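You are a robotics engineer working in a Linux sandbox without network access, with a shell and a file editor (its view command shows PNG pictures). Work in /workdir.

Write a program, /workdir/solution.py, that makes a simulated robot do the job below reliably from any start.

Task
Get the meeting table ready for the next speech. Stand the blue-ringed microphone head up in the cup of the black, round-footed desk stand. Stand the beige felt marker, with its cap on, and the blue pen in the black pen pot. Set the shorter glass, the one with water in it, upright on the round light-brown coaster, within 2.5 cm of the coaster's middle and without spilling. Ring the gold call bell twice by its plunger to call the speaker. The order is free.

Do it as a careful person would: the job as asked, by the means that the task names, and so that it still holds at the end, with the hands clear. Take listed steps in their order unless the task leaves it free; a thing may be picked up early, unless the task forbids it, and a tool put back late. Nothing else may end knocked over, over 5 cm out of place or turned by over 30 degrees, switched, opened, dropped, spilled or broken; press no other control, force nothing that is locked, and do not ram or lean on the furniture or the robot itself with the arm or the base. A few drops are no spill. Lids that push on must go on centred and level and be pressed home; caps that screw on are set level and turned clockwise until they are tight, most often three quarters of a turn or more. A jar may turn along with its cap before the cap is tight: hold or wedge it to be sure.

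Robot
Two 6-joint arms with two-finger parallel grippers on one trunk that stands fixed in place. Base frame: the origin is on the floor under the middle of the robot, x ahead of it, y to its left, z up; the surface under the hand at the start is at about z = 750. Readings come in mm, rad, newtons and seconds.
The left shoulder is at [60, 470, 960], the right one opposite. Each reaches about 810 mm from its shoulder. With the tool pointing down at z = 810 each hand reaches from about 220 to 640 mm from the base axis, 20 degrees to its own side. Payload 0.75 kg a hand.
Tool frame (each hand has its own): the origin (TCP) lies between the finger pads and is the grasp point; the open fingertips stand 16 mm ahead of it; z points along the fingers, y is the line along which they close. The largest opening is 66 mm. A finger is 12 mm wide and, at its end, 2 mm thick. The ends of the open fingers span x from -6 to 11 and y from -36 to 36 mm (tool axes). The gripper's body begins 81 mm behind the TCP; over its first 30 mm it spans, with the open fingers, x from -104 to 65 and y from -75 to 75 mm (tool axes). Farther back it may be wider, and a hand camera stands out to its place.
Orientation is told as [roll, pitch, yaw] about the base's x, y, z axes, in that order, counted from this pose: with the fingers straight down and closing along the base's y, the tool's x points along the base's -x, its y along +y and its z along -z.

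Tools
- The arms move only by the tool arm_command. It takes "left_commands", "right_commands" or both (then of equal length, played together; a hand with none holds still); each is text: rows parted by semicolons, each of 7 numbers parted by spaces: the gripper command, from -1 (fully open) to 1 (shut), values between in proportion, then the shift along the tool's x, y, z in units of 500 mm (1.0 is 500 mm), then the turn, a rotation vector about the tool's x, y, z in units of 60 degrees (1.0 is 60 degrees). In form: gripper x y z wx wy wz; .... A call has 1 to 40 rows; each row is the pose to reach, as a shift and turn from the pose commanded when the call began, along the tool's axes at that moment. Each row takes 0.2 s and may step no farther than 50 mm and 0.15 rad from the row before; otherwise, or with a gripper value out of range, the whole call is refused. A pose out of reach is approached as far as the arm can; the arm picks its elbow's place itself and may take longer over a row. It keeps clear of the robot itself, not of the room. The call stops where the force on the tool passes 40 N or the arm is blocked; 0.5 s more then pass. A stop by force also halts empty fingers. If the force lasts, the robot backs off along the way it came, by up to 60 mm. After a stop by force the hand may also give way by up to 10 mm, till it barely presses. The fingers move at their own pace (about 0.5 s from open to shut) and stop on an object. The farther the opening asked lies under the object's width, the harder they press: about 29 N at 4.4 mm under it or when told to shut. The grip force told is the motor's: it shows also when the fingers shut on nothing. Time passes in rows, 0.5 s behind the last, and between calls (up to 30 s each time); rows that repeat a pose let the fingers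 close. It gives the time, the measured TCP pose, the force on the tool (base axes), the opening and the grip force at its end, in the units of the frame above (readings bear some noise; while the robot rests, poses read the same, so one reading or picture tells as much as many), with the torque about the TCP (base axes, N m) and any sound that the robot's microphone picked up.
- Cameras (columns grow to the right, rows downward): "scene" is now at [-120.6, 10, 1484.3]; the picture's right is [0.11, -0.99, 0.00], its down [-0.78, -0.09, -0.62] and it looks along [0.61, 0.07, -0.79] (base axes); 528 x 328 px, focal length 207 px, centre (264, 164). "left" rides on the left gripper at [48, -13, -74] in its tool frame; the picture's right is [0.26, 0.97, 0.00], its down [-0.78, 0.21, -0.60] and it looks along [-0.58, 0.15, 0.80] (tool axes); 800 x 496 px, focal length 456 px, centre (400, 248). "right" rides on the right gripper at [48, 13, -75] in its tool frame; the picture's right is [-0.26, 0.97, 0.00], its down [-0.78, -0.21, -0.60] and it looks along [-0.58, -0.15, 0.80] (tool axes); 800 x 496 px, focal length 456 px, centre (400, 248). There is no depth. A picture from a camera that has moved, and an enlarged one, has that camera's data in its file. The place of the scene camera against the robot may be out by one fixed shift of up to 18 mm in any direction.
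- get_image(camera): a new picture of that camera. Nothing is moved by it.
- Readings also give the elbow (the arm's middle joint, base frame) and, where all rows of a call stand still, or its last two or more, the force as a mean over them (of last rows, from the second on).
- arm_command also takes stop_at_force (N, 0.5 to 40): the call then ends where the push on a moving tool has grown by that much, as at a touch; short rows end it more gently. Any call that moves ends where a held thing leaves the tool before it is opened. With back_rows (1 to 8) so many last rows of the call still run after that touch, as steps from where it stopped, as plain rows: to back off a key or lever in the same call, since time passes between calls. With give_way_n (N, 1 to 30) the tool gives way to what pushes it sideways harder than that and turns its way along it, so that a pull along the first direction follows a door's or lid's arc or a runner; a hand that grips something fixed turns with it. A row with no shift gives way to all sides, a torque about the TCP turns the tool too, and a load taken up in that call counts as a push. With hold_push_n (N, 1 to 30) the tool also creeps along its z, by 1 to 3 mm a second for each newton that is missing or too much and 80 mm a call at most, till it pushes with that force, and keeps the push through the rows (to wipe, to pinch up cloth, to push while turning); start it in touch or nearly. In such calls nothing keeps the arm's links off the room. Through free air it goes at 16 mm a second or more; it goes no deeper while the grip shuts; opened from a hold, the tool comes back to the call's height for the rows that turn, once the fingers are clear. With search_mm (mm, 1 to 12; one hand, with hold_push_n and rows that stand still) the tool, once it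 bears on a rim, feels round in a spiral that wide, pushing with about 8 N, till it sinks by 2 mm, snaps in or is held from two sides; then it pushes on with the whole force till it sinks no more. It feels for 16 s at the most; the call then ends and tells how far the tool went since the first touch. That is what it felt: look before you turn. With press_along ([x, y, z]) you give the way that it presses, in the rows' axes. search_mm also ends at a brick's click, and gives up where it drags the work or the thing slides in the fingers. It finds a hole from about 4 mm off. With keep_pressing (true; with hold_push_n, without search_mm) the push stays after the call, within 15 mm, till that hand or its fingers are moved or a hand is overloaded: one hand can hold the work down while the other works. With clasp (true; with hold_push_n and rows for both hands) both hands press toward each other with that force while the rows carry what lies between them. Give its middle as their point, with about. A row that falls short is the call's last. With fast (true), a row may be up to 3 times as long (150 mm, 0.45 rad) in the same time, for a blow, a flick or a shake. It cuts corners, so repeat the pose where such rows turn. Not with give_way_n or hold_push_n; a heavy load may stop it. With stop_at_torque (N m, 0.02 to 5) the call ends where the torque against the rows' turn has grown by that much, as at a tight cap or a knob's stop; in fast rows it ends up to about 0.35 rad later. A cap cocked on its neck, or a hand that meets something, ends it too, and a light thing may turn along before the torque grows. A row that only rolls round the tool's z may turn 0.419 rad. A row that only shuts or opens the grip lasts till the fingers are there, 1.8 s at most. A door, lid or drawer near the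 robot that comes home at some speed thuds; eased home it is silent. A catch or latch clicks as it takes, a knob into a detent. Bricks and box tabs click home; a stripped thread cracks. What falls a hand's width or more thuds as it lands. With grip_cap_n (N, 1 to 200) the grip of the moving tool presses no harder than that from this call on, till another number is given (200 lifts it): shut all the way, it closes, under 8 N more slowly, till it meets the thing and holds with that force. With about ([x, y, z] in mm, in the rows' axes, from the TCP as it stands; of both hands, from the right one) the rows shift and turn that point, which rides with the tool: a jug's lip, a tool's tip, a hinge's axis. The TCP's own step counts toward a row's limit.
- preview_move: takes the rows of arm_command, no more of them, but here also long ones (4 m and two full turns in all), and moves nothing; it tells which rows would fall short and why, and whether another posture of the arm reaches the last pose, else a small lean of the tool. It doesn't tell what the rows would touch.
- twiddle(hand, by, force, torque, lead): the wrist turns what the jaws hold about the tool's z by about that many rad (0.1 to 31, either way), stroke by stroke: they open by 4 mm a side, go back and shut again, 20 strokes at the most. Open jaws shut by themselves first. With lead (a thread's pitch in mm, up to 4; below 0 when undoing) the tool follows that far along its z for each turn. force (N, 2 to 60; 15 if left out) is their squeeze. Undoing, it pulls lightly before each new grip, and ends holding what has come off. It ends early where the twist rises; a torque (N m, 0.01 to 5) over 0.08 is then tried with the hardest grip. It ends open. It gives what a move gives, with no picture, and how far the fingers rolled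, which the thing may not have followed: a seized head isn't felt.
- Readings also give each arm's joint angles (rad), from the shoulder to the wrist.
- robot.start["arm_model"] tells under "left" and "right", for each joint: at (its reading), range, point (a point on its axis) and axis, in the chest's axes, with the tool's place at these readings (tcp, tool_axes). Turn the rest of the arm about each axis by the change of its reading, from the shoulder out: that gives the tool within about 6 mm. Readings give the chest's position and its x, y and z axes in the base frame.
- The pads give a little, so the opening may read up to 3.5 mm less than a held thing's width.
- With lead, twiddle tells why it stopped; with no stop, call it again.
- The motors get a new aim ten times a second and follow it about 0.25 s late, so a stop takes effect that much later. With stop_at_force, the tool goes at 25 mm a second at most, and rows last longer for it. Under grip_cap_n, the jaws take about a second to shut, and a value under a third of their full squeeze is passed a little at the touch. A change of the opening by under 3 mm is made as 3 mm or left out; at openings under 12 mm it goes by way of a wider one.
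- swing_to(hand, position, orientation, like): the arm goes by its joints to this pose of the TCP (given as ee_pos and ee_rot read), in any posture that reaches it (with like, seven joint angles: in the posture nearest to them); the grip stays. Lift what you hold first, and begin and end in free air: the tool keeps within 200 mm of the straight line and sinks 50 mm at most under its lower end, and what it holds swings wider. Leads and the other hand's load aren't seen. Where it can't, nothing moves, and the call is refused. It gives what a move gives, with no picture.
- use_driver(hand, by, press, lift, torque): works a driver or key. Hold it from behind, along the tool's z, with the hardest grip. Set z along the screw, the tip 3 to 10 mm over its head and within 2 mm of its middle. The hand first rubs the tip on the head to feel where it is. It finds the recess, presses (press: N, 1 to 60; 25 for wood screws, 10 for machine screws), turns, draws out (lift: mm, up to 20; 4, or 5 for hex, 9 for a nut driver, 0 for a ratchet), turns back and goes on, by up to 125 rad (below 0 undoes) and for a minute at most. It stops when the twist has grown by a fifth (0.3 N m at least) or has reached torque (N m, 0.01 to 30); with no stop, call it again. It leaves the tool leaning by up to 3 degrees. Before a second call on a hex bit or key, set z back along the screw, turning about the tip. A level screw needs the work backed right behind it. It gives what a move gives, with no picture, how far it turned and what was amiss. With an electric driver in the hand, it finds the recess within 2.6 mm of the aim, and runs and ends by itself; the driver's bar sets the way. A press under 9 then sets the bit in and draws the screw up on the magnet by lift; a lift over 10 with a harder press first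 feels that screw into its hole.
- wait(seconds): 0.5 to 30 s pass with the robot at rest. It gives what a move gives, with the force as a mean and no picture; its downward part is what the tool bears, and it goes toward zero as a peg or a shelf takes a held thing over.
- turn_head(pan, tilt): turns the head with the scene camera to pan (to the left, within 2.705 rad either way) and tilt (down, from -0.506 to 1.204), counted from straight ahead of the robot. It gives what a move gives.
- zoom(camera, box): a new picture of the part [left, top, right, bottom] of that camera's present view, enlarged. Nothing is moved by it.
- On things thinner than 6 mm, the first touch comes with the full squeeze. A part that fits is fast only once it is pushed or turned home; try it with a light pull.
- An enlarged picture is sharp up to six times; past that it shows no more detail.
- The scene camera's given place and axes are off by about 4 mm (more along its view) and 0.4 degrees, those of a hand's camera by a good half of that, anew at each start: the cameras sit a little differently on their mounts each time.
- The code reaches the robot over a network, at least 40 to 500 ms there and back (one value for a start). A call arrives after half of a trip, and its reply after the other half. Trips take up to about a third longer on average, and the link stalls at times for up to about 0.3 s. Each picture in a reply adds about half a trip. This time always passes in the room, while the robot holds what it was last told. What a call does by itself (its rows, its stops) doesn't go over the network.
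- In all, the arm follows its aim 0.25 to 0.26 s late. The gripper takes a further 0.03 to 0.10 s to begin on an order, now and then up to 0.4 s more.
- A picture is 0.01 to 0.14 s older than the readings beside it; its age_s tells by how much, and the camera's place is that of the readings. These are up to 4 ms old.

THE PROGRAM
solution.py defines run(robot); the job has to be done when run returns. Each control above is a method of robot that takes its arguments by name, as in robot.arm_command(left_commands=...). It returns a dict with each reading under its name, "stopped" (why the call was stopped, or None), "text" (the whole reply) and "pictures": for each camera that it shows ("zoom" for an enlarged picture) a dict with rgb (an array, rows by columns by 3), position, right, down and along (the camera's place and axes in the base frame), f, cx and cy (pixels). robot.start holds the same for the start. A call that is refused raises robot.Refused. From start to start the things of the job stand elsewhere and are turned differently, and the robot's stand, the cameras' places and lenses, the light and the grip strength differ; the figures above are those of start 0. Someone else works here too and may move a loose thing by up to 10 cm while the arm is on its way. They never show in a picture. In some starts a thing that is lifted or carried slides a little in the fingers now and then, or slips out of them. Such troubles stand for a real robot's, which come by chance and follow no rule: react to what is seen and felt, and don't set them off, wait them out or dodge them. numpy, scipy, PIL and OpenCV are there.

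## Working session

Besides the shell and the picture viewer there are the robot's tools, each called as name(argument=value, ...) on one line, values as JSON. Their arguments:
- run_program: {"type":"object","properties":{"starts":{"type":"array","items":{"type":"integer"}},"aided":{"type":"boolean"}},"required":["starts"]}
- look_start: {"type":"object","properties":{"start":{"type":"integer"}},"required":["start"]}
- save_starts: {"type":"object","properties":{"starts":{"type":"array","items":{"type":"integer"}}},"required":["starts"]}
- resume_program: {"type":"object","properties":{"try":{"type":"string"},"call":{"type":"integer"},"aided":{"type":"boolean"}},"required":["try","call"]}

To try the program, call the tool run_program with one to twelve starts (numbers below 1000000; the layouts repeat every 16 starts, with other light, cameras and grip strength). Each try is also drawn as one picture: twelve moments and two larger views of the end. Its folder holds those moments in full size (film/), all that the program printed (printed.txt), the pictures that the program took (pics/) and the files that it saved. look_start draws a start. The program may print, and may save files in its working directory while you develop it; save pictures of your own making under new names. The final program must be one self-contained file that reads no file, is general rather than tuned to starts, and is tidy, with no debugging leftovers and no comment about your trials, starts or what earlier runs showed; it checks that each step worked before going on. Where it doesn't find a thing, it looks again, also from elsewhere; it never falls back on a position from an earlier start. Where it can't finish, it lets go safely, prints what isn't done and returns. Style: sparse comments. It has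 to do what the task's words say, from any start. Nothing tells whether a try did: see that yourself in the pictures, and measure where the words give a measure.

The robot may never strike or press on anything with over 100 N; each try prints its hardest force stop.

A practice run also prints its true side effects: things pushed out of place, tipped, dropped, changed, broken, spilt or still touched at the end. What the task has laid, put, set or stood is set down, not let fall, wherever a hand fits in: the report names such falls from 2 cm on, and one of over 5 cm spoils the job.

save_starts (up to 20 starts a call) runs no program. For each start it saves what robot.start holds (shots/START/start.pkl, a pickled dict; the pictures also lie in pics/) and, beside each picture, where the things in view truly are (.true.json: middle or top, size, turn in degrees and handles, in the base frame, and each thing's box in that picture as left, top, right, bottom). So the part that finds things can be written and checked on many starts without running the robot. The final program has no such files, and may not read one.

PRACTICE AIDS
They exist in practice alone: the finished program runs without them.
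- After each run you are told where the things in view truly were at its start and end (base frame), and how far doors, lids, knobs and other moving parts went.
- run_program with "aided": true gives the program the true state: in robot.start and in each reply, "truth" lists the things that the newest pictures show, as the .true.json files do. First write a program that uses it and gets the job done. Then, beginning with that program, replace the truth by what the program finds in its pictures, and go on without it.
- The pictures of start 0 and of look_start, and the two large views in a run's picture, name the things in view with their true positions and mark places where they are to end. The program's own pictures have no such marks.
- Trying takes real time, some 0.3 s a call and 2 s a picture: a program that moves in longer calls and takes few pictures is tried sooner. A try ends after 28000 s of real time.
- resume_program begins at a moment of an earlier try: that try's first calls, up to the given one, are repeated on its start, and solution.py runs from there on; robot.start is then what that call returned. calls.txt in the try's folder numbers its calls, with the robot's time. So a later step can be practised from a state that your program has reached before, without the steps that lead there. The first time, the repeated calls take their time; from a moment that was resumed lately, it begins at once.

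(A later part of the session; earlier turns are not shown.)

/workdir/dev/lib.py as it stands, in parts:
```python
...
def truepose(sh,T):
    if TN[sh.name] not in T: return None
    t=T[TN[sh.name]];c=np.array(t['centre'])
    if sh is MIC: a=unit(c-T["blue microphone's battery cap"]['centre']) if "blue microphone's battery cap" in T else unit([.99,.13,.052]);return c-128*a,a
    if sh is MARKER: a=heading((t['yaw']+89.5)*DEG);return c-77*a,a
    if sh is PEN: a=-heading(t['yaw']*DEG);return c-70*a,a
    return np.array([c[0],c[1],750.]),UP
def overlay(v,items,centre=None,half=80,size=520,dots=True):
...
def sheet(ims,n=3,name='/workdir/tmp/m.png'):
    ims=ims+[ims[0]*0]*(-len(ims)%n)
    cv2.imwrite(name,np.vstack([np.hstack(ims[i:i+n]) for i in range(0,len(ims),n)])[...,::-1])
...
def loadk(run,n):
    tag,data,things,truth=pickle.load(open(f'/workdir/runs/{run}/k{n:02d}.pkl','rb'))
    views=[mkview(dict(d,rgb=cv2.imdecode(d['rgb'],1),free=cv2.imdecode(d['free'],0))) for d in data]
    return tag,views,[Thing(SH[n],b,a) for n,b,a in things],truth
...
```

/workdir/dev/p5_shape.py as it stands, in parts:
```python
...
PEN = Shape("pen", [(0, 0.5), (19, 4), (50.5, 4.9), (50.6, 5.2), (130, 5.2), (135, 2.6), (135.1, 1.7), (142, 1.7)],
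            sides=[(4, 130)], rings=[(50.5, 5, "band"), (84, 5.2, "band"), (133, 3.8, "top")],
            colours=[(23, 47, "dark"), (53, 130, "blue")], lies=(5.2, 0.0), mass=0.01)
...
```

run_program(starts=[2,3,4,6,8,10,11,12,14,16], aided=true)

```text
start 2: the program ran to its end; ended at 724 s after 501 calls; force stops 0; side effects: none; picture: runs/015_start2/film.png
truly, at the start (base frame, mm): blue-ringed microphone middle [349.0, -246.0, 770.0], turned 91.0 degrees; cup of the desk stand top [550.0, -230.0, 770.0], turned 0.0 degrees; felt marker middle [511.0, 193.0, 758.0], turned -79.0 degrees; pen middle [555.0, -66.0, 755.0], turned -89.0 degrees; water glass middle [351.0, -24.0, 810.0], turned 23.0 degrees; coaster middle [321.0, 105.0, 753.0], turned -178.0 degrees; bell plunger middle [650.0, -100.0, 809.0], slid to -0.0 (shut 0.0, open 6.0); blue microphone switch middle [347.0, -257.0, 789.0], slid to -0.0 (shut 0.0, open 10.0); pen pot middle [440.0, 78.0, 799.0], turned -97.0 degrees; blue microphone's battery cap middle [240.0, -260.0, 764.0], turned 91.0 degrees; microphone desk stand middle [550.0, -230.0, 797.0], turned 0.0 degrees; mobile phone middle [355.0, 208.0, 755.0], turned 3.0 degrees; phone stopwatch key middle [416.0, 211.0, 761.0], slid to -0.0 (shut 0.0, open 1.0); marker cap middle [454.0, 183.0, 760.0], turned -79.0 degrees; call bell middle [650.0, -100.0, 773.0], turned 0.0 degrees
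truly, at the end (base frame, mm): blue-ringed microphone middle [550.0, -231.0, 898.0], turned 124.0 degrees; cup of the desk stand top [550.0, -230.0, 770.0], turned 0.0 degrees; felt marker middle [418.0, 89.0, 832.0], turned 126.0 degrees; pen pot top [440.0, 78.0, 754.0], turned -96.0 degrees; pen middle [456.0, 99.0, 823.0], turned 45.0 degrees; water glass middle [320.0, 104.0, 816.0], turned 53.0 degrees; coaster middle [321.0, 105.0, 753.0], turned -178.0 degrees; bell plunger middle [650.0, -100.0, 809.0], slid to -0.0 (shut 0.0, open 6.0); mobile phone middle [355.0, 208.0, 755.0], turned 3.0 degrees; phone stopwatch key middle [416.0, 211.0, 761.0], slid to -0.0 (shut 0.0, open 1.0); agenda middle [420.0, -750.0, 750.0], its own corners [[322.0, -833.0, 751.0], [531.0, -815.0, 750.0], [518.0, -667.0, 750.0], [309.0, -685.0, 750.0]], 100% lying open
truly, parts that move: bell plunger slides from 0 (shut) to 6 (open) mm: -0 at the start, -0 to 5.7 on the way, -0 at the end; blue microphone switch slides from 0 (shut) to 10 (open) mm: -0 at the start, -0 to -0 on the way, -0 at the end; phone stopwatch key slides from 0 (shut) to 1 (open) mm: -0 at the start, -0 to -0 on the way, -0 at the end; speech length dial turns from 0 (shut) to 180 (open) degrees: 0 at the start, 0 to 0 on the way, 0 at the end
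pen: the pen is not where it was
pen: the pen is not where it was
pen: the pen is not where it was
pen: the pen is not where it was
pen: the pen is not where it was
pen: the pen is not where it was
pen: the pen is not where it was
Not done: pen

start 3: the program ran to its end; ended at 576 s after 332 calls; force stops 0; side effects: none; picture: runs/015_start3/film.png
truly, at the start (base frame, mm): blue-ringed microphone middle [349.0, -296.0, 770.0], turned 91.0 degrees; cup of the desk stand top [550.0, -280.0, 770.0], turned 0.0 degrees; felt marker middle [511.0, 143.0, 758.0], turned -79.0 degrees; pen pot top [530.0, 20.0, 754.0], turned 0.0 degrees; pen middle [546.0, -143.0, 755.0], turned 128.0 degrees; water glass middle [332.0, -81.0, 810.0], turned 88.0 degrees; coaster middle [391.0, 33.0, 753.0], turned -113.0 degrees; bell plunger middle [650.0, -150.0, 809.0], slid to -0.0 (shut 0.0, open 6.0); mobile phone middle [355.0, 158.0, 755.0], turned 3.0 degrees; phone stopwatch key middle [416.0, 161.0, 761.0], slid to -0.0 (shut 0.0, open 1.0); marker cap middle [454.0, 133.0, 760.0], turned -79.0 degrees; pen pot middle [530.0, 20.0, 799.0], turned 0.0 degrees; blue microphone's battery cap middle [240.0, -310.0, 764.0], turned 91.0 degrees; microphone desk stand middle [550.0, -280.0, 797.0], turned 0.0 degrees; wooden gavel middle [646.0, 80.0, 786.0], turned 0.0 degrees; call bell middle [650.0, -150.0, 773.0], turned 0.0 degrees
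truly, at the end (base frame, mm): blue-ringed microphone middle [552.0, -279.0, 898.0], turned 117.0 degrees; cup of the desk stand top [550.0, -280.0, 770.0], turned 0.0 degrees; felt marker middle [519.0, 38.0, 816.0], turned 96.0 degrees; pen pot top [530.0, 20.0, 754.0], turned 0.0 degrees; pen middle [554.0, 33.0, 824.0], turned 30.0 degrees; water glass middle [391.0, 33.0, 816.0], turned 89.0 degrees; coaster middle [391.0, 33.0, 753.0], turned -113.0 degrees; bell plunger middle [650.0, -150.0, 809.0], slid to -0.0 (shut 0.0, open 6.0); mobile phone middle [355.0, 158.0, 755.0], turned 3.0 degrees; microphone desk stand middle [550.0, -280.0, 798.0], turned 0.0 degrees
truly, parts that move: bell plunger slides from 0 (shut) to 6 (open) mm: -0 at the start, -0 to 5.4 on the way, -0 at the end; phone stopwatch key slides from 0 (shut) to 1 (open) mm: -0 at the start, -0 to -0 on the way, -0 at the end; blue microphone switch slides from 0 (shut) to 10 (open) mm: -0 at the start, -0 to -0 on the way, -0 at the end; speech length dial turns from 0 (shut) to 180 (open) degrees: 0 at the start, 0 to 0 on the way, 0 at the end
The table is ready.

start 4: the program ran to its end; ended at 590 s after 347 calls; force stops 0; side effects: none; picture: runs/015_start4/film.png
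truly, at the start (base frame, mm): blue-ringed microphone middle [349.0, -246.0, 770.0], turned 91.0 degrees; cup of the desk stand top [550.0, -230.0, 770.0], turned 0.0 degrees; felt marker middle [511.0, 193.0, 758.0], turned -79.0 degrees; pen pot top [530.0, 70.0, 754.0], turned 0.0 degrees; pen middle [516.0, -90.0, 755.0], turned -138.0 degrees; water glass middle [391.0, -94.0, 810.0], turned 42.0 degrees; coaster middle [420.0, 66.0, 753.0], turned -3.0 degrees; mobile phone middle [355.0, 208.0, 755.0], turned 3.0 degrees; microphone desk stand middle [550.0, -230.0, 797.0], turned 0.0 degrees; phone stopwatch key middle [416.0, 211.0, 761.0], slid to -0.0 (shut 0.0, open 1.0); marker cap middle [454.0, 183.0, 760.0], turned -79.0 degrees; pen pot middle [530.0, 70.0, 799.0], turned 0.0 degrees; blue microphone's battery cap middle [240.0, -260.0, 764.0], turned 91.0 degrees; call bell middle [650.0, -100.0, 773.0], turned 0.0 degrees; wooden gavel middle [646.0, 130.0, 786.0], turned 0.0 degrees
truly, at the end (base frame, mm): blue-ringed microphone middle [552.0, -229.0, 898.0], turned 115.0 degrees; cup of the desk stand top [550.0, -230.0, 770.0], turned 0.0 degrees; pen middle [553.0, 56.0, 823.0], turned -41.0 degrees; water glass middle [417.0, 68.0, 816.0], turned 60.0 degrees; coaster middle [420.0, 66.0, 753.0], turned -3.0 degrees; bell plunger middle [650.0, -100.0, 809.0], slid to -0.0 (shut 0.0, open 6.0); mobile phone middle [355.0, 208.0, 755.0], turned 3.0 degrees; marker cap middle [512.0, 101.0, 872.0], turned 109.0 degrees; agenda middle [420.0, -750.0, 750.0], its own corners [[322.0, -833.0, 751.0], [531.0, -815.0, 750.0], [518.0, -667.0, 750.0], [309.0, -685.0, 750.0]], 100% lying open
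truly, parts that move: phone stopwatch key slides from 0 (shut) to 1 (open) mm: -0 at the start, -0 to -0 on the way, -0 at the end; bell plunger slides from 0 (shut) to 6 (open) mm: -0 at the start, -0 to 6 on the way, -0 at the end; blue microphone switch slides from 0 (shut) to 10 (open) mm: -0 at the start, -0 to -0 on the way, -0 at the end
marker: the marker cannot be reached
The table is ready.

start 6: the program ran to its end; ended at 571 s after 330 calls; force stops 0; side effects: none; picture: runs/015_start6/film.png
truly, at the start (base frame, mm): blue-ringed microphone middle [399.0, -296.0, 770.0], turned 91.0 degrees; cup of the desk stand top [600.0, -280.0, 770.0], turned 0.0 degrees; felt marker middle [561.0, 143.0, 758.0], turned -79.0 degrees; pen pot top [580.0, 20.0, 754.0], turned 0.0 degrees; pen middle [595.0, -70.0, 755.0], turned -180.0 degrees; water glass middle [355.0, -100.0, 810.0], turned -2.0 degrees; coaster middle [439.0, 20.0, 753.0], turned -105.0 degrees; bell plunger middle [700.0, -150.0, 809.0], slid to -0.0 (shut 0.0, open 6.0); blue microphone switch middle [397.0, -307.0, 789.0], slid to -0.0 (shut 0.0, open 10.0); mobile phone middle [405.0, 158.0, 755.0], turned 3.0 degrees; phone stopwatch key middle [466.0, 161.0, 761.0], slid to -0.0 (shut 0.0, open 1.0); marker cap middle [504.0, 133.0, 760.0], turned -79.0 degrees; pen pot middle [580.0, 20.0, 799.0], turned 0.0 degrees; blue microphone's battery cap middle [290.0, -310.0, 764.0], turned 91.0 degrees; microphone desk stand middle [600.0, -280.0, 797.0], turned 0.0 degrees; call bell middle [700.0, -150.0, 773.0], turned 0.0 degrees
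truly, at the end (base frame, mm): blue-ringed microphone middle [600.0, -279.0, 898.0], turned 108.0 degrees; cup of the desk stand top [600.0, -280.0, 770.0], turned 0.0 degrees; felt marker middle [581.0, 42.0, 816.0], turned 86.0 degrees; pen middle [569.0, -2.0, 823.0], turned -124.0 degrees; water glass middle [441.0, 19.0, 816.0], turned -2.0 degrees; coaster middle [439.0, 19.0, 753.0], turned -105.0 degrees; bell plunger middle [700.0, -150.0, 809.0], slid to -0.0 (shut 0.0, open 6.0); mobile phone middle [405.0, 158.0, 755.0], turned 3.0 degrees
truly, parts that move: bell plunger slides from 0 (shut) to 6 (open) mm: -0 at the start, -0 to 6 on the way, -0 at the end; blue microphone switch slides from 0 (shut) to 10 (open) mm: -0 at the start, -0 to -0 on the way, -0 at the end; phone stopwatch key slides from 0 (shut) to 1 (open) mm: -0 at the start, -0 to -0 on the way, -0 at the end; speech length dial turns from 0 (shut) to 180 (open) degrees: 0 at the start, 0 to 0 on the way, 0 at the end
The table is ready.

start 8: the program ran to its end; ended at 606 s after 422 calls; force stops 0; side effects: none; picture: runs/015_start8/film.png
truly, at the start (base frame, mm): blue-ringed microphone middle [349.0, -246.0, 770.0], turned 91.0 degrees; cup of the desk stand top [550.0, -230.0, 770.0], turned 0.0 degrees; felt marker middle [511.0, 193.0, 758.0], turned -79.0 degrees; pen pot top [530.0, 70.0, 754.0], turned 0.0 degrees; pen middle [520.0, -122.0, 755.0], turned -171.0 degrees; water glass middle [334.0, -125.0, 810.0], turned -92.0 degrees; coaster middle [361.0, 54.0, 753.0], turned -58.0 degrees; blue microphone's battery cap middle [240.0, -260.0, 764.0], turned 91.0 degrees; mobile phone middle [355.0, 208.0, 755.0], turned 3.0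 degrees; phone stopwatch key middle [416.0, 211.0, 761.0], slid to -0.0 (shut 0.0, open 1.0); microphone desk stand middle [550.0, -230.0, 797.0], turned 0.0 degrees; marker cap middle [454.0, 183.0, 760.0], turned -79.0 degrees; pen pot middle [530.0, 70.0, 799.0], turned 0.0 degrees; call bell middle [650.0, -100.0, 773.0], turned 0.0 degrees
truly, at the end (base frame, mm): blue-ringed microphone middle [551.0, -230.0, 898.0], turned 127.0 degrees; cup of the desk stand top [550.0, -230.0, 770.0], turned 0.0 degrees; pen middle [533.0, 64.0, 813.0], turned -92.0 degrees; water glass middle [361.0, 54.0, 816.0], turned -92.0 degrees; coaster middle [361.0, 54.0, 753.0], turned -58.0 degrees; bell plunger middle [650.0, -100.0, 809.0], slid to -0.0 (shut 0.0, open 6.0); mobile phone middle [355.0, 208.0, 755.0], turned 3.0 degrees; agenda middle [420.0, -750.0, 750.0], its own corners [[322.0, -833.0, 751.0], [531.0, -815.0, 750.0], [518.0, -667.0, 750.0], [309.0, -685.0, 750.0]], 100% lying open; marker cap middle [498.0, 74.0, 873.0], turned 70.0 degrees
truly, parts that move: phone stopwatch key slides from 0 (shut) to 1 (open) mm: -0 at the start, -0 to -0 on the way, -0 at the end; bell plunger slides from 0 (shut) to 6 (open) mm: -0 at the start, -0 to 6 on the way, -0 at the end; blue microphone switch slides from 0 (shut) to 10 (open) mm: -0 at the start, -0 to -0 on the way, -0 at the end
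marker: the marker cannot be reached
marker: the marker cannot be reached
marker: the marker cannot be reached
marker: the marker cannot be reached
marker: the marker cannot be reached
marker: the marker cannot be reached
marker: the marker cannot be reached
Not done: marker

start 10: the program ran to its end; ended at 582 s after 335 calls; force stops 0; side effects: none; picture: runs/015_start10/film.png
truly, at the start (base frame, mm): blue-ringed microphone middle [349.0, -246.0, 770.0], turned 91.0 degrees; cup of the desk stand top [550.0, -230.0, 770.0], turned 0.0 degrees; felt marker middle [511.0, 193.0, 758.0], turned -79.0 degrees; pen middle [501.0, -66.0, 755.0], turned -116.0 degrees; water glass middle [342.0, -108.0, 810.0], turned 125.0 degrees; coaster middle [329.0, 50.0, 753.0], turned -144.0 degrees; bell plunger middle [650.0, -100.0, 809.0], slid to -0.0 (shut 0.0, open 6.0); mobile phone middle [355.0, 208.0, 755.0], turned 3.0 degrees; phone stopwatch key middle [416.0, 211.0, 761.0], slid to -0.0 (shut 0.0, open 1.0); marker cap middle [454.0, 183.0, 760.0], turned -79.0 degrees; pen pot middle [530.0, 70.0, 799.0], turned 0.0 degrees; blue microphone switch middle [347.0, -257.0, 789.0], slid to -0.0 (shut 0.0, open 10.0); blue microphone's battery cap middle [240.0, -260.0, 764.0], turned 91.0 degrees; microphone desk stand middle [550.0, -230.0, 797.0], turned 0.0 degrees; wooden gavel middle [646.0, 130.0, 786.0], turned 0.0 degrees
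truly, at the end (base frame, mm): blue-ringed microphone middle [552.0, -229.0, 898.0], turned 116.0 degrees; cup of the desk stand top [550.0, -230.0, 770.0], turned 0.0 degrees; pen pot top [531.0, 71.0, 754.0], turned 0.0 degrees; pen middle [532.0, 45.0, 823.0], turned -96.0 degrees; water glass middle [330.0, 51.0, 816.0], turned 124.0 degrees; coaster middle [329.0, 50.0, 753.0], turned -144.0 degrees; mobile phone middle [355.0, 208.0, 755.0], turned 3.0 degrees; marker cap middle [514.0, 101.0, 873.0], turned 105.0 degrees; agenda middle [420.0, -750.0, 750.0], its own corners [[322.0, -833.0, 751.0], [531.0, -815.0, 750.0], [518.0, -667.0, 750.0], [309.0, -685.0, 750.0]], 100% lying open
truly, parts that move: bell plunger slides from 0 (shut) to 6 (open) mm: -0 at the start, -0 to 5.7 on the way, -0 at the end; phone stopwatch key slides from 0 (shut) to 1 (open) mm: -0 at the start, -0 to -0 on the way, -0 at the end; blue microphone switch slides from 0 (shut) to 10 (open) mm: -0 at the start, -0 to -0 on the way, -0 at the end
The table is ready.

start 11: the program ran to its end; ended at 540 s after 360 calls; force stops 0; side effects: none; picture: runs/015_start11/film.png
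truly, at the start (base frame, mm): blue-ringed microphone middle [349.0, -296.0, 770.0], turned 91.0 degrees; cup of the desk stand top [550.0, -280.0, 770.0], turned 0.0 degrees; felt marker middle [511.0, 143.0, 758.0], turned -79.0 degrees; pen pot top [530.0, 20.0, 754.0], turned 0.0 degrees; pen middle [564.0, -134.0, 755.0], turned -102.0 degrees; water glass middle [311.0, -84.0, 810.0], turned -16.0 degrees; coaster middle [344.0, 35.0, 753.0], turned 158.0 degrees; bell plunger middle [650.0, -150.0, 809.0], slid to -0.0 (shut 0.0, open 6.0); mobile phone middle [355.0, 158.0, 755.0], turned 3.0 degrees; blue microphone switch middle [347.0, -307.0, 789.0], slid to -0.0 (shut 0.0, open 10.0); phone stopwatch key middle [416.0, 161.0, 761.0], slid to -0.0 (shut 0.0, open 1.0); marker cap middle [454.0, 133.0, 760.0], turned -79.0 degrees; blue microphone's battery cap middle [240.0, -310.0, 764.0], turned 91.0 degrees; pen pot middle [530.0, 20.0, 799.0], turned 0.0 degrees; microphone desk stand middle [550.0, -280.0, 797.0], turned 0.0 degrees
truly, at the end (base frame, mm): blue-ringed microphone middle [551.0, -280.0, 898.0], turned 114.0 degrees; cup of the desk stand top [550.0, -280.0, 770.0], turned 0.0 degrees; felt marker middle [531.0, 40.0, 816.0], turned 81.0 degrees; pen middle [545.0, -3.0, 823.0], turned -59.0 degrees; water glass middle [346.0, 34.0, 816.0], turned -17.0 degrees; coaster middle [344.0, 35.0, 753.0], turned 158.0 degrees; bell plunger middle [650.0, -150.0, 809.0], slid to -0.0 (shut 0.0, open 6.0); mobile phone middle [355.0, 158.0, 755.0], turned 3.0 degrees; microphone desk stand middle [550.0, -280.0, 798.0], turned 0.0 degrees
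truly, parts that move: bell plunger slides from 0 (shut) to 6 (open) mm: -0 at the start, -0 to 6 on the way, -0 at the end; blue microphone switch slides from 0 (shut) to 10 (open) mm: -0 at the start, -0 to -0 on the way, -0 at the end; phone stopwatch key slides from 0 (shut) to 1 (open) mm: -0 at the start, -0 to -0 on the way, -0 at the end; speech length dial turns from 0 (shut) to 180 (open) degrees: 0 at the start, 0 to 0 on the way, 0 at the end
pen: the fingers were held up before the pen
The table is ready.

start 12: the program ran to its end; ended at 503 s after 333 calls; force stops 0; side effects: none; picture: runs/015_start12/film.png
truly, at the start (base frame, mm): blue-ringed microphone middle [349.0, -246.0, 770.0], turned 91.0 degrees; cup of the desk stand top [550.0, -230.0, 770.0], turned 0.0 degrees; felt marker middle [511.0, 193.0, 758.0], turned -79.0 degrees; pen pot top [530.0, 70.0, 754.0], turned 0.0 degrees; pen middle [531.0, -98.0, 755.0], turned -138.0 degrees; water glass middle [340.0, -66.0, 810.0], turned 162.0 degrees; coaster middle [415.0, 61.0, 753.0], turned 92.0 degrees; bell plunger middle [650.0, -100.0, 809.0], slid to -0.0 (shut 0.0, open 6.0); mobile phone middle [355.0, 208.0, 755.0], turned 3.0 degrees; pen pot middle [530.0, 70.0, 799.0], turned 0.0 degrees; phone stopwatch key middle [416.0, 211.0, 761.0], slid to -0.0 (shut 0.0, open 1.0); marker cap middle [454.0, 183.0, 760.0], turned -79.0 degrees; blue microphone switch middle [347.0, -257.0, 789.0], slid to -0.0 (shut 0.0, open 10.0); blue microphone's battery cap middle [240.0, -260.0, 764.0], turned 91.0 degrees; microphone desk stand middle [550.0, -230.0, 797.0], turned 0.0 degrees; call bell middle [650.0, -100.0, 773.0], turned 0.0 degrees
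truly, at the end (base frame, mm): blue-ringed microphone middle [551.0, -229.0, 898.0], turned 126.0 degrees; cup of the desk stand top [550.0, -230.0, 770.0], turned 0.0 degrees; felt marker middle [519.0, 89.0, 816.0], turned 105.0 degrees; pen middle [554.0, 56.0, 824.0], turned -30.0 degrees; water glass middle [416.0, 58.0, 816.0], turned 171.0 degrees; coaster middle [415.0, 61.0, 753.0], turned 92.0 degrees; mobile phone middle [355.0, 208.0, 755.0], turned 3.0 degrees; marker cap middle [513.0, 101.0, 873.0], turned 105.0 degrees; agenda middle [420.0, -750.0, 750.0], its own corners [[322.0, -833.0, 751.0], [531.0, -815.0, 750.0], [518.0, -667.0, 750.0], [309.0, -685.0, 750.0]], 100% lying open
truly, parts that move: bell plunger slides from 0 (shut) to 6 (open) mm: -0 at the start, -0 to 6 on the way, -0 at the end; phone stopwatch key slides from 0 (shut) to 1 (open) mm: -0 at the start, -0 to -0 on the way, -0 at the end; blue microphone switch slides from 0 (shut) to 10 (open) mm: -0 at the start, -0 to -0 on the way, -0 at the end
The table is ready.

start 14: the program ran to its end; ended at 498 s after 334 calls; force stops 0; side effects: none; picture: runs/015_start14/film.png
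truly, at the start (base frame, mm): blue-ringed microphone middle [349.0, -296.0, 770.0], turned 91.0 degrees; cup of the desk stand top [550.0, -280.0, 770.0], turned 0.0 degrees; felt marker middle [511.0, 143.0, 758.0], turned -79.0 degrees; pen middle [463.0, -176.0, 755.0], turned 5.0 degrees; water glass middle [485.0, -85.0, 810.0], turned -92.0 degrees; coaster middle [361.0, 24.0, 753.0], turned 132.0 degrees; bell plunger middle [650.0, -150.0, 809.0], slid to -0.0 (shut 0.0, open 6.0); mobile phone middle [355.0, 158.0, 755.0], turned 3.0 degrees; phone stopwatch key middle [416.0, 161.0, 761.0], slid to -0.0 (shut 0.0, open 1.0); marker cap middle [454.0, 133.0, 760.0], turned -79.0 degrees; pen pot middle [530.0, 20.0, 799.0], turned 0.0 degrees; blue microphone switch middle [347.0, -307.0, 789.0], slid to -0.0 (shut 0.0, open 10.0); blue microphone's battery cap middle [240.0, -310.0, 764.0], turned 91.0 degrees; microphone desk stand middle [550.0, -280.0, 797.0], turned 0.0 degrees; wooden gavel middle [646.0, 80.0, 786.0], turned 0.0 degrees; call bell middle [650.0, -150.0, 773.0], turned 0.0 degrees
truly, at the end (base frame, mm): blue-ringed microphone middle [551.0, -279.0, 898.0], turned 117.0 degrees; cup of the desk stand top [550.0, -280.0, 770.0], turned 0.0 degrees; felt marker middle [531.0, 40.0, 816.0], turned 75.0 degrees; pen pot top [530.0, 20.0, 754.0], turned 0.0 degrees; pen middle [553.0, 8.0, 824.0], turned 146.0 degrees; water glass middle [361.0, 25.0, 816.0], turned -92.0 degrees; coaster middle [361.0, 24.0, 753.0], turned 132.0 degrees; bell plunger middle [650.0, -150.0, 809.0], slid to -0.0 (shut 0.0, open 6.0); mobile phone middle [355.0, 158.0, 755.0], turned 3.0 degrees; microphone desk stand middle [550.0, -280.0, 798.0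], turned 0.0 degrees
truly, parts that move: bell plunger slides from 0 (shut) to 6 (open) mm: -0 at the start, -0 to 5.5 on the way, -0 at the end; phone stopwatch key slides from 0 (shut) to 1 (open) mm: -0 at the start, -0 to -0 on the way, -0 at the end; blue microphone switch slides from 0 (shut) to 10 (open) mm: -0 at the start, -0 to -0 on the way, -0 at the end
The table is ready.

start 16: the program ran to its end; ended at 576 s after 333 calls; force stops 0; side effects: none; picture: runs/015_start16/film.png
truly, at the start (base frame, mm): blue-ringed microphone middle [349.0, -246.0, 770.0], turned 91.0 degrees; cup of the desk stand top [550.0, -230.0, 770.0], turned 0.0 degrees; felt marker middle [511.0, 193.0, 758.0], turned -79.0 degrees; pen pot top [530.0, 70.0, 754.0], turned 0.0 degrees; pen middle [490.0, -121.0, 755.0], turned 177.0 degrees; water glass middle [348.0, -73.0, 810.0], turned 121.0 degrees; coaster middle [392.0, 102.0, 753.0], turned 3.0 degrees; bell plunger middle [650.0, -100.0, 809.0], slid to -0.0 (shut 0.0, open 6.0); blue microphone's battery cap middle [240.0, -260.0, 764.0], turned 91.0 degrees; mobile phone middle [355.0, 208.0, 755.0], turned 3.0 degrees; microphone desk stand middle [550.0, -230.0, 797.0], turned 0.0 degrees; phone stopwatch key middle [416.0, 211.0, 761.0], slid to -0.0 (shut 0.0, open 1.0); marker cap middle [454.0, 183.0, 760.0], turned -79.0 degrees; pen pot middle [530.0, 70.0, 799.0], turned 0.0 degrees; call bell middle [650.0, -100.0, 773.0], turned 0.0 degrees; wooden gavel middle [646.0, 130.0, 786.0], turned 0.0 degrees
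truly, at the end (base frame, mm): blue-ringed microphone middle [551.0, -230.0, 898.0], turned 119.0 degrees; cup of the desk stand top [550.0, -230.0, 770.0], turned 0.0 degrees; felt marker middle [519.0, 89.0, 816.0], turned 108.0 degrees; pen pot top [530.0, 70.0, 754.0], turned 0.0 degrees; pen middle [533.0, 44.0, 823.0], turned -84.0 degrees; water glass middle [395.0, 103.0, 816.0], turned 121.0 degrees; coaster middle [393.0, 100.0, 753.0], turned 3.0 degrees; mobile phone middle [355.0, 208.0, 755.0], turned 3.0 degrees; marker cap middle [512.0, 100.0, 873.0], turned 108.0 degrees; agenda middle [420.0, -750.0, 750.0], its own corners [[322.0, -833.0, 751.0], [531.0, -815.0, 750.0], [518.0, -667.0, 750.0], [309.0, -685.0, 750.0]], 100% lying open
truly, parts that move: bell plunger slides from 0 (shut) to 6 (open) mm: -0 at the start, -0 to 6 on the way, -0 at the end; phone stopwatch key slides from 0 (shut) to 1 (open) mm: -0 at the start, -0 to -0 on the way, -0 at the end; blue microphone switch slides from 0 (shut) to 10 (open) mm: -0 at the start, -0 to -0 on the way, -0 at the end
The table is ready.
```

```bash
cd /workdir; for s in 2 8 4; do echo == $s; grep -E 'locate (pen [0-9N]|marker)|kept.*(placed|survey)|SETB|plan' runs/015_start$s/out.txt | sed 's/array//g' | cut -c1-190 | sed -n 7,42p; done
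```

```text
== 2
 238 c95   105s   kept 4 survey
 250 c95   105s plan pen right 4.83 [ 37.  54.  62.  -0.  46. -55.] [ 0.2  0.2 -1. ]
 454 c142  200s locate pen 0.11 [(([464. , 111.8, 893.8]), 0.28)]
 454 c142  200s   kept 10 placed
 481 c153  206s locate marker 0.55 [(([432.2, 179.8, 758.4]), 0.55), (([432.5, 179.9, 758.4]), 0.55)]
 482 c153  206s locate pen 0.27 [(([464. , 111.8, 893.8]), 0.32), (([457.5, 109.5, 895.3]), 0.33)]
 482 c153  206s   kept 11 survey
 492 c153  206s plan marker left 5.42 [24. 50. 67. 15. 58. 31.] [ 0.  -0.2 -1. ]
 720 c201  302s locate marker 0.16 [(([428. ,  81.8, 756.8]), 0.31)]
 721 c201  302s locate pen 0.11 [(([464. , 111.8, 893.8]), 0.17), (([463.9, 112. , 892.9]), 0.2)]
 721 c201  302s   kept 17 placed
 761 c215  315s locate marker 0.21 [(([428. ,  81.8, 756.8]), 0.29), (([428. ,  82. , 756.8]), 0.32)]
 762 c215  315s locate pen 0.13 []
 762 c215  315s   kept 18 survey
 763 c215  315s plan water glass left 1.24 [ 71.  47.  74. -50.  58. 106.] [ 0.7  0.  -0.7]
 936 c258  390s   kept 22 placed
 963 c270  397s locate marker 0.22 [(([428. ,  81.8, 756.8]), 0.3), (([427.9,  81.6, 756.8]), 0.32)]
 964 c270  397s locate pen 0.13 []
 964 c270  397s   kept 23 survey
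 982 c273  409s locate pen None [(([458. ,  79.5, 896.4]), 0.21)]
 995 c277  414s locate pen 0.2 [(([462.4, 113.2, 893.5]), 0.27)]
1004 c278  418s plan pen right 8.2 [  49.   52.   61. -118.  -33.  108.] [ 0.1  0.8 -0.5]
1022 c285  426s SETBACK the pen is not where it was
1046 c295  431s locate marker 0.21 [(([428. ,  81.8, 756.8]), 0.28), (([427.2,  81.5, 756.8]), 0.31)]
1047 c295  431s locate pen 0.12 []
1047 c295  431s   kept 25 survey
1047 c295  431s plan microphone right 0.43 [ 38.  26. 115.  -4.  33.  32.] [ 0.1  0.  -1. ]
1282 c350  525s   kept 33 placed
1309 c362  533s locate marker 0.21 [(([428. ,  81.8, 756.8]), 0.28), (([427.3,  81.5, 756.8]), 0.31)]
1310 c362  533s locate pen 0.21 []
1310 c362  533s   kept 34 survey
1326 c365  545s locate pen None [(([457.6,  77.6, 896.4]), 0.21)]
1336 c369  551s locate pen 0.2 [(([462.3, 112.6, 893.5]), 0.27)]
1343 c370  554s plan pen right 8.2 [  49.   52.   65. -101.  -31.   91.] [ 0.2  0.9 -0.5]
1357 c375  562s SETBACK the pen is not where it was
1380 c385  566s locate marker 0.21 [(([428. ,  81.8, 756.8]), 0.29), (([426.8,  81.3, 756.8]), 0.32)]
== 8
 270 c97   112s   kept 4 survey
 303 c97   112s plan pen right 2.64 [42. 42. 85. -9. 39. 40.] [ 0.3  0.  -1. ]
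 511 c147  211s locate pen 0.14 [(([524.7,  17.3, 871.1]), 0.26)]
 511 c147  211s   kept 10 placed
 554 c160  221s locate marker 0.55 [(([430.2, 175.7, 758.4]), 0.55), (([430.3, 175.7, 758.4]), 0.55)]
 555 c160  221s locate pen 0.24 [(([524.7,  17.3, 871.1]), 0.28), (([514.4,  20.5, 875.5]), 0.28)]
 555 c160  221s   kept 11 survey
 560 c160  221s plan water glass right 0.85 [  31.   30.  114.   75.   50. -136.] [-0.3  0.7 -0.6]
 733 c200  293s   kept 15 placed
 759 c211  300s locate marker 0.55 [(([430.1, 175.6, 758.4]), 0.55), (([430.2, 175.6, 758.4]), 0.54)]
 760 c211  300s locate pen 0.24 [(([524.7,  17.3, 871.1]), 0.28), (([514.3,  20.3, 875.5]), 0.28)]
 760 c211  300s   kept 16 survey
 761 c211  300s plan marker left 3.93 [ 44.  36. 100. -38.  33.  83.] [ 0.4  0.1 -0.9]
 960 c255  380s locate pen 0.1 []
 961 c255  380s locate marker 0.21 [(([487.3,  70.9, 893.2]), 0.23)]
 961 c255  380s   kept 22 placed
 992 c267  390s locate marker 0.23 [(([487.3,  70.9, 893.2]), 0.16)]
 992 c267  390s locate pen 0.18 [(([521.6,  18.3, 871.8]), 0.23)]
 992 c267  390s   kept 23 survey
 993 c267  390s plan microphone right 0.45 [ 35.  26. 114.   1.  35.  28.] [ 0.1  0.  -1. ]
1228 c319  482s   kept 31 placed
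1256 c331  491s locate marker 0.22 []
1256 c331  491s locate pen 0.21 [(([521.6,  18.3, 871.8]), 0.21), (([519.7,  18.7, 872.1]), 0.23)]
1256 c331  491s   kept 32 survey
1274 c334  503s locate marker 0.22 [(([485.1,  62.5, 893.6]), 0.33)]
1279 c335  506s SETBACK the marker cannot be reached
1298 c344  506s locate marker 0.22 []
1299 c344  506s locate pen 0.21 [(([521.6,  18.3, 871.8]), 0.2), (([520.3,  18.1, 871.9]), 0.23)]
1299 c344  506s   kept 33 survey
1316 c347  519s locate marker 0.21 [(([485.3,  63. , 893.6]), 0.33)]
1322 c348  523s SETBACK the marker cannot be reached
1337 c357  523s locate marker 0.22 []
1337 c357  523s locate pen 0.21 [(([521.6,  18.3, 871.8]), 0.19), (([520.7,  17.9, 871.8]), 0.23)]
1337 c357  523s   kept 34 survey
1357 c360  536s locate marker 0.22 [(([485.1,  63. , 893.6]), 0.31)]
1362 c361  539s SETBACK the marker cannot be reached
== 4
 240 c91   116s   kept 4 survey
 277 c91   116s plan marker left 2.02 [ 44.  37. 100. -38.  33. -96.] [ 0.4  0.1 -0.9]
 520 c140  231s locate marker 0.24 [(([507.6, 104.9, 892.6]), 0.27)]
 520 c140  231s   kept 10 placed
 569 c153  244s locate marker 0.23 [(([507.6, 104.9, 892.6]), 0.2), (([507.4, 103.8, 891.4]), 0.21)]
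 569 c153  244s locate pen 0.35 [(([ 460.2, -135.1,  755.2]), 0.35), (([ 460.2, -135.1,  755.2]), 0.35)]
 569 c153  244s   kept 11 survey
 573 c153  244s plan water glass right 1.03 [ 65.  35. 104. -77.  45. 126.] [ 0.8  0.  -0.6]
 753 c194  330s   kept 15 placed
 781 c205  337s locate marker 0.23 [(([507.6, 104.9, 892.6]), 0.17), (([506.7, 103.7, 892. ]), 0.19)]
 781 c205  337s locate pen 0.41 [(([ 460.5, -137.1,  755.2]), 0.41), (([ 460.3, -136.2,  755.2]), 0.4)]
 781 c205  337s   kept 16 survey
 783 c205  337s plan pen right 2.41 [40. 42. 87. -1. 31.  2.] [ 0.3  0.2 -0.9]
 996 c254  438s locate marker 0.16 []
 998 c254  438s locate pen 0.28 [(([713.9,  62.1, 755.2]), 0.28), (([562.1,  46.8, 894. ]), 0.22)]
 998 c254  438s   kept 22 placed
1033 c267  450s locate marker 0.23 [(([506.8, 104.5, 892.6]), 0.21)]
1034 c267  450s locate pen 0.28 [(([562.1,  46.8, 894. ]), 0.26), (([550.3,  46.8, 896.2]), 0.29)]
1034 c267  450s   kept 23 survey
1056 c271  466s locate marker 0.17 [(([509.7, 110.4, 890. ]), 0.46)]
1062 c272  470s SETBACK the marker cannot be reached
1082 c281  470s locate marker 0.23 [(([506.6, 104.6, 892.6]), 0.21)]
1082 c281  470s locate pen 0.28 [(([562.1,  46.8, 894. ]), 0.26), (([549.5,  46.9, 896.1]), 0.3)]
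1082 c281  470s   kept 24 survey
1083 c281  470s plan microphone right 0.45 [  37.   27.  114.   -4.   37. -146.] [ 0.1  0.  -1. ]
1326 c334  575s   kept 32 placed
1362 c347  586s locate marker 0.22 [(([506.6, 104.6, 892.6]), 0.2), (([505.9, 104.2, 892. ]), 0.2)]
1363 c347  586s locate pen 0.28 [(([713.6,  62.5, 755.2]), 0.28), (([562.1,  46.8, 894. ]), 0.26), (([549.9,  46.8, 896.2]), 0.31)]
1363 c347  586s   kept 33 survey
```

```bash
cd /workdir; python -c "
exec(open('dev/lib.py').read())
ims=[]
for run,k in (('015_start2',17),('015_start8',10),('015_start8',22),('015_start4',22)):
    tag,views,things,T=loadk(run,k)
    c=np.array(T['pen pot']['centre'])+[0,0,25]
    print(run,k,[(n,T[n]['centre'],T[n]['yaw'],T[n]['tilt']) for n in ('pen','felt marker','marker cap')])
    for v in views: ims.append(overlay(v,[(t.shape,t.base,t.axis) for t in things],centre=c,half=100,size=400,dots=False))
sheet(ims[0::2]+ims[1::2],4)
"
```

```text
015_start2 17 [('pen', [456.0, 99.0, 823.0], 45.0, 80), ('felt marker', [418.0, 89.0, 832.0], 126.0, 169), ('marker cap', [427.0, 85.0, 775.0], 126.0, 169)]
015_start8 10 [('pen', [533.0, 64.0, 813.0], -92.0, 123), ('felt marker', [511.0, 193.0, 758.0], -79.0, 90), ('marker cap', [454.0, 183.0, 760.0], -79.0, 90)]
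015_start8 22 [('pen', [533.0, 64.0, 813.0], -92.0, 123), ('felt marker', [509.0, 71.0, 816.0], 70.0, 12), ('marker cap', [498.0, 74.0, 873.0], 70.0, 12)]
015_start4 22 [('pen', [553.0, 56.0, 823.0], -41.0, 95), ('felt marker', [520.0, 89.0, 816.0], 109.0, 13), ('marker cap', [512.0, 101.0, 872.0], 109.0, 13)]
```

View /workdir/tmp/m.png

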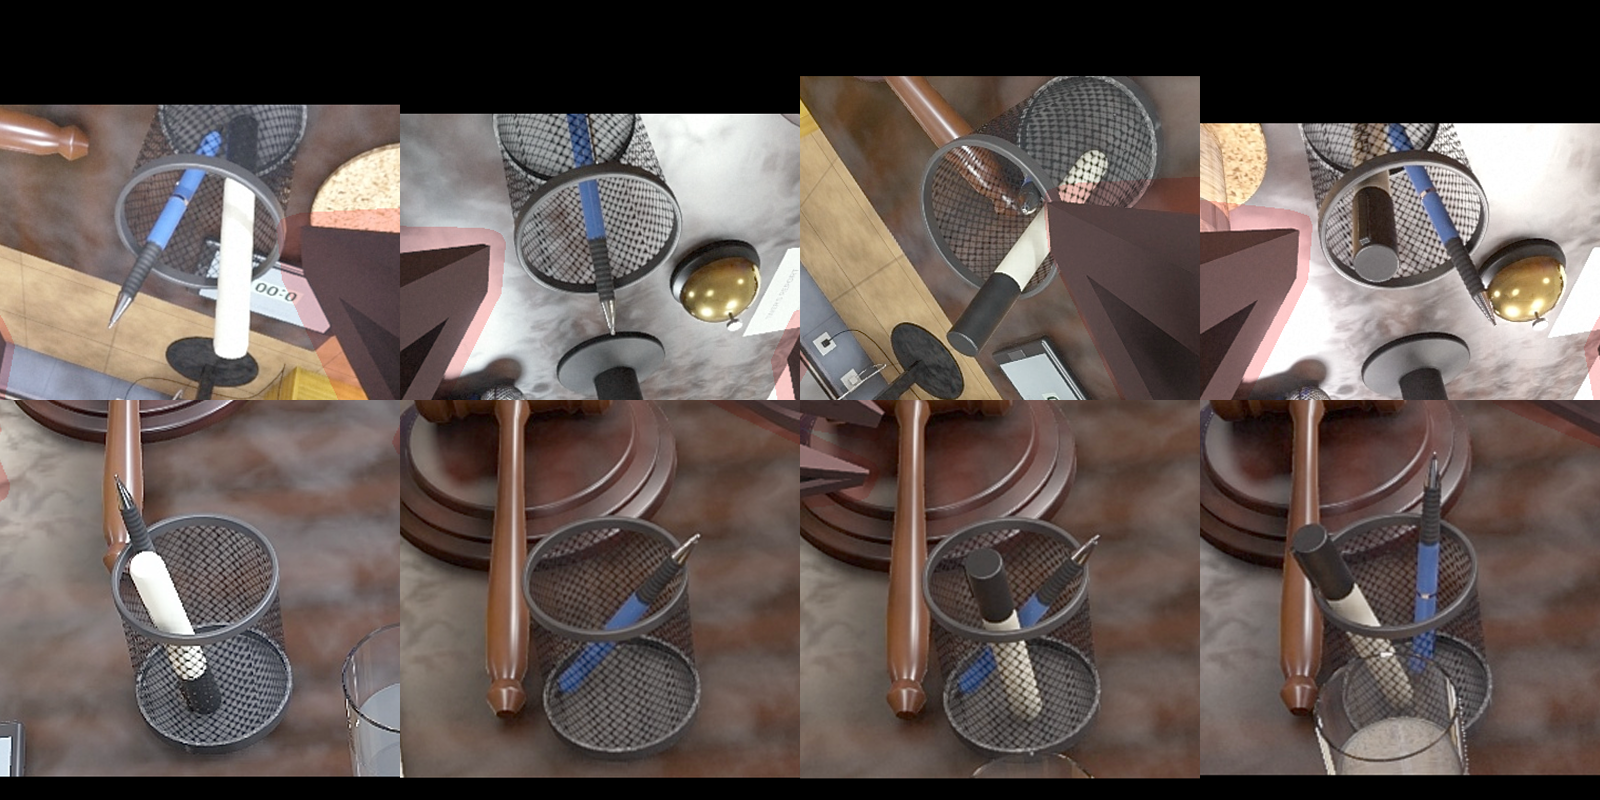

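```bash
cd /workdir; grep -v -E 'locate' runs/015_start11/out.txt | cut -c1-170 | sed -n 12,40p; grep -h -E 'at grip|gripped|plan (pen|mark)' runs/015_*/out.txt | grep -A2 'plan pen' | cut -c17-120 | paste - - - - | cut -c1-190
```

```text
 223 c91    96s   kept 4 survey
 230 c91    96s urgency pen 4.1 4.1
 234 c91    96s plan pen right 4.13 [ 28.  50.  69.   9.  49. 126.] [ 0.2  0.2 -1. ]
 271 c96   120s confirm pen [1.  0.7 0. ] 0.34 1.53 (array([1.1, 0.8, 0. ]), 0.35)
 271 c96   120s   kept 5 confirm pen
 283 c99   126s confirm pen [0.3 0.2 0. ] 0.29 1.43 (array([0.4, 0.3, 0. ]), 0.29)
 283 c99   126s   kept 6 confirm pen
 309 c106  142s SETBACK the fingers were held up before the pen
 351 c118  149s   kept 7 survey
 359 c118  149s urgency pen 5.1 5.1
 363 c118  149s plan pen right 5.14 [ 35.  51.  67. -18.  53. 150.] [ 0.3 -0.1 -1. ]
 399 c124  174s confirm pen [-0.1  0.5  0. ] 0.3 1.3 (array([-0.2,  0.6,  0. ]), 0.3)
 399 c124  174s   kept 8 confirm pen
 419 c130  185s confirm pen [ 0.6 -0.2  0. ] 0.28 0.97 (array([ 0.6, -0.3,  0. ]), 0.28)
 419 c130  185s   kept 9 confirm pen
 453 c140  205s at grip [-1.1 -0.4  2. ]
 456 c141  206s gripped 8.0 [ 1.1  1.2 -0.5]
 471 c143  213s route 367 2.46 [ 29.  53.  91. -47. -66.  34.] [540.7 -15.5 867.5] [0.3 0.9 0.1]
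 509 c154  224s held pen moved [-1.8  3.1  1.5] 2.39133940345316 scores 0.34 0.26 1.47
 509 c154  224s   kept 10 held pen
 511 c154  224s confirm pen pot [0.2 0.5 0. ] 0.42 1.7 (array([0.2, 0.5, 0. ]), 0.42)
 511 c154  224s   kept 11 confirm pen pot
 525 c156  231s lower 90 [-0.   0.6  0.1] 8.0
 528 c157  233s lower 83 [-1.5  0.9 -1.7] 8.0
 532 c158  235s lower 69 [ 0.1 -0.3 -0.2] 8.0
 538 c159  238s lower 30 [ 1.3 -0.4 -0.4] 8.0
 543 c160  240s lower 8 [ 0.  -0.  -0.5] 8.0
 547 c161  242s lower 2 [ 0.3 -0.1 -0.3] 8.0
 551 c162  243s lower -2 [1.1 0.6 2.7] 8.0
plan pen right 2.37 [ 36.  44.  84.  23.  34. -45.] [ 0.2  0.4 -0.9]	at grip [1.8 0.4 2.7]	gripped 8.2 [-0.9  1.2 -0.5]	
plan pen right 4.13 [ 28.  50.  69.   9.  49. 126.] [ 0.2  0.2 -1. ]	plan pen right 5.14 [ 35.  51.  67. -18.  53. 150.] [ 0.3 -0.1 -1. ]	at grip [-1.1 -0.4  2. ]	gripped 8.0 [ 1.1  1.2 -0.5
	plan pen right 2.22 [ 40.  43.  86. -11.  32.   6.] [ 0.3  0.2 -0.9]	at grip [1.9 0.4 3.2]	gripped 7.8 [ 1.3  0.9 -0.4]
	plan pen right 2.35 [ 52.  32. 114. -68.  31. 107.] [ 0.6 -0.  -0.8]	at grip [-0.2  1.8  2.5]	gripped 10.8 [2.1 0.9 0. ]
	plan pen right 1.77 [ 52.  41.  93. -45.  37.  91.] [ 0.5 -0.  -0.9]	at grip [-0.4  1.5  2.9]	gripped 7.8 [ 1.  -0.6 -0.4]
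	plan pen right 4.83 [ 37.  54.  62.  -0.  46. -55.] [ 0.2  0.2 -1. ]	at grip [ 0.9 -0.3  2.1]	gripped 7.8 [0.4 1.1 0.2]
	plan pen right 8.2 [  49.   52.   61. -118.  -33.  108.] [ 0.1  0.8 -0.5]	at grip [ 0.6 -0.2 -0.4]	gripped 35.0 [0.  0.2 0.1]
plan pen right 8.2 [  49.   52.   65. -101.  -31.   91.] [ 0.2  0.9 -0.5]	plan pen right 8.05 [ 49.  52.  61.  62.  25. -72.] [ 0.1  0.8 -0.5]	plan pen left 5.3 [ 47.  30.  90. -21.  35.  44
plan pen right 8.24 [ 49.  52.  61.  62.  26. -72.] [ 0.1  0.8 -0.5]	plan pen right 8.26 [  49.   52.   61. -118.  -32.  108.] [ 0.1  0.8 -0.5]	plan pen right 3.12 [ 44.  52.  65. -19.  54. 
gripped 7.8 [ 1.8  0.5 -0.5]		plan pen right 2.41 [40. 42. 87. -1. 31.  2.] [ 0.3  0.2 -0.9]	at grip [1.5 1.3 2.6]
gripped 8.2 [0.2 0.8 0. ]		plan pen right 1.94 [ 47.  53.  69. -40.  34.  74.] [ 0.6  0.1 -0.8]	at grip [0.  0.7 3. ]
gripped 7.7 [ 1.4  0.6 -0.2]		plan pen right 2.64 [42. 42. 85. -9. 39. 40.] [ 0.3  0.  -1. ]	at grip [0.6 1.  2.5]
gripped 8.1 [ 1.5 -1.5  0.1]			
```

```bash
cd /workdir; sed -n 96,110p runs/015_start11/calls.txt; cat > solution.py <<'EOF'
import numpy as np
def run(robot):
    r = robot.start
    print(r['text'])
    a = robot.get_image(camera='right')
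    print([(t['name'], t.get('centre'), t.get('yaw')) for t in a['truth'] if t['name'] in ('pen', 'call bell', 'microphone desk stand')])
    robot.zoom(camera='scene', box=[220, 80, 340, 155])
EOF
python -c "
exec(open('dev/lib.py').read())
tag,views,things,T=loadk('015_start11',6);print(things[0].base,things[0].axis,truepose(PEN,T),T['pen'])"
```

```text
96 121.1 s zoom
97 125.9 s arm_command
98 126.0 s get_image
99 126.2 s zoom
100 128.9 s arm_command
101 131.3 s arm_command
102 133.2 s arm_command
103 135.2 s arm_command
104 137.3 s arm_command
105 139.3 s arm_command
106 141.5 s arm_command
107 143.9 s arm_command
108 147.0 s arm_command
109 149.4 s swing_to
110 149.5 s zoom
[ 552.92 -203.41  755.2 ] [0.21 0.98 0.  ] (array([ 549.45, -202.47,  755.  ]), array([ 0.21,  0.98, -0.  ])) {'name': 'pen', 'centre': [564.0, -134.0, 755.0], 'size': [142.0, 12.0, 10.0], 'yaw': -102.0, 'tilt': 0, 'foot_top_z': [750.0, 760.0]}
```

resume_program(try="015_start11", call=106, aided=true)

```text
start 11: the program ran to its end; ended at 142 s after 2 calls; force stops 0; side effects: mic stand is still touched; picture: runs/016_start11/film.png
truly, at the start (base frame, mm): blue-ringed microphone middle [349.0, -296.0, 770.0], turned 91.0 degrees; cup of the desk stand top [550.0, -280.0, 770.0], turned 0.0 degrees; felt marker middle [511.0, 143.0, 758.0], turned -79.0 degrees; pen pot top [530.0, 20.0, 754.0], turned 0.0 degrees; pen middle [564.0, -134.0, 755.0], turned -102.0 degrees; water glass middle [311.0, -84.0, 810.0], turned -16.0 degrees; coaster middle [344.0, 35.0, 753.0], turned 158.0 degrees; bell plunger middle [650.0, -150.0, 809.0], slid to -0.0 (shut 0.0, open 6.0); mobile phone middle [355.0, 158.0, 755.0], turned 3.0 degrees; blue microphone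 switch middle [347.0, -307.0, 789.0], slid to -0.0 (shut 0.0, open 10.0); phone stopwatch key middle [416.0, 161.0, 761.0], slid to -0.0 (shut 0.0, open 1.0); marker cap middle [454.0, 133.0, 760.0], turned -79.0 degrees; blue microphone's battery cap middle [240.0, -310.0, 764.0], turned 91.0 degrees; pen pot middle [530.0, 20.0, 799.0], turned 0.0 degrees; microphone desk stand middle [550.0, -280.0, 797.0], turned 0.0 degrees
truly, at the end (base frame, mm): blue-ringed microphone middle [349.0, -296.0, 770.0], turned 91.0 degrees; cup of the desk stand top [550.0, -280.0, 770.0], turned 0.0 degrees; felt marker middle [511.0, 143.0, 758.0], turned -79.0 degrees; pen pot top [530.0, 20.0, 754.0], turned 0.0 degrees; pen middle [564.0, -134.0, 755.0], turned -102.0 degrees; water glass middle [311.0, -84.0, 810.0], turned -16.0 degrees; coaster middle [344.0, 35.0, 753.0], turned 158.0 degrees; bell plunger middle [650.0, -150.0, 809.0], slid to -0.0 (shut 0.0, open 6.0); call bell middle [650.0, -150.0, 773.0], turned 0.0 degrees; microphone desk stand middle [550.0, -280.0, 798.0], turned 0.0 degrees; pen pot middle [530.0, 20.0, 799.0], turned 0.0 degrees; timing report middle [820.0, -215.0, 750.0], its own corners [[920.0, -296.0, 750.0], [930.0, -149.0, 750.0], [720.0, -134.0, 750.0], [710.0, -281.0, 750.0]], 100% lying open; sound block middle [720.0, 78.0, 764.0], turned 0.0 degrees; wooden gavel middle [646.0, 80.0, 786.0], turned 0.0 degrees; marker cap middle [454.0, 133.0, 760.0], turned -79.0 degrees; blue microphone's battery cap middle [240.0, -310.0, 764.0], turned 91.0 degrees
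truly, parts that move: bell plunger slides from 0 (shut) to 6 (open) mm: -0 at the start, -0 to 6 on the way, -0 at the end; blue microphone switch slides from 0 (shut) to 10 (open) mm: -0 at the start, -0 to -0 on the way, -0 at the end; phone stopwatch key slides from 0 (shut) to 1 (open) mm: -0 at the start, -0 to -0 on the way, -0 at the end
time_s: 141.5
left_ee_pos: [277.1, 401.6, 1080.6]
left_ee_rot: [-0.002, -0.003, -0.002]
left_ft_force: [0.6, 0.3, -0.1]
left_wrist_torque: [0.01, 0.02, -0.03]
left_width: 66.0
left_finger_force: 0.0
left_joint angles: [0.304, -0.435, 0.0, 1.929, 0.0, 1.644, 0.302]
left_elbow: [-9.0, 492.1, 1256.8]
right_ee_pos: [557.5, -182.8, 774.0]
right_ee_rot: [0.08, 0.234, -1.801]
right_ft_force: [-1.4, 0.6, 7.7]
right_wrist_torque: [-0.99, -0.36, -0.48]
right_width: 28.0
right_finger_force: 0.0
right_joint angles: [0.48, 0.866, 0.0, 1.197, 0.162, 0.871, 2.197]
right_elbow: [296.9, -347.2, 1109.0]
right joints allow a turn about the tool's z of: [0.873, -5.236]
chest position: [-0.2, 0.1, 960.1]
chest axes: [[1.0, 0.0, 0.0003], [0.0, 1.0, -0.0001], [-0.0003, 0.0001, 1.0]]
head pan, tilt: [-0.079, 0.86]
[('pen', [564.0, -134.0, 755.0], -102.0), ('call bell', [650.0, -150.0, 773.0], 0.0), ('microphone desk stand', [550.0, -280.0, 798.0], 0.0)]
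```

```bash
cd /workdir; ls runs/016_start11/pics; python -c "
import cv2,glob,numpy as np
fs=sorted(glob.glob('runs/016_start11/pics/*.png'))[-2:]
ims=[cv2.resize(cv2.imread(f),(800,496),interpolation=cv2.INTER_CUBIC) for f in fs];cv2.imwrite('tmp/m.png',np.hstack(ims))"
```

```text
126_right.json
126_right.png
127_zoom.json
127_zoom.png
```

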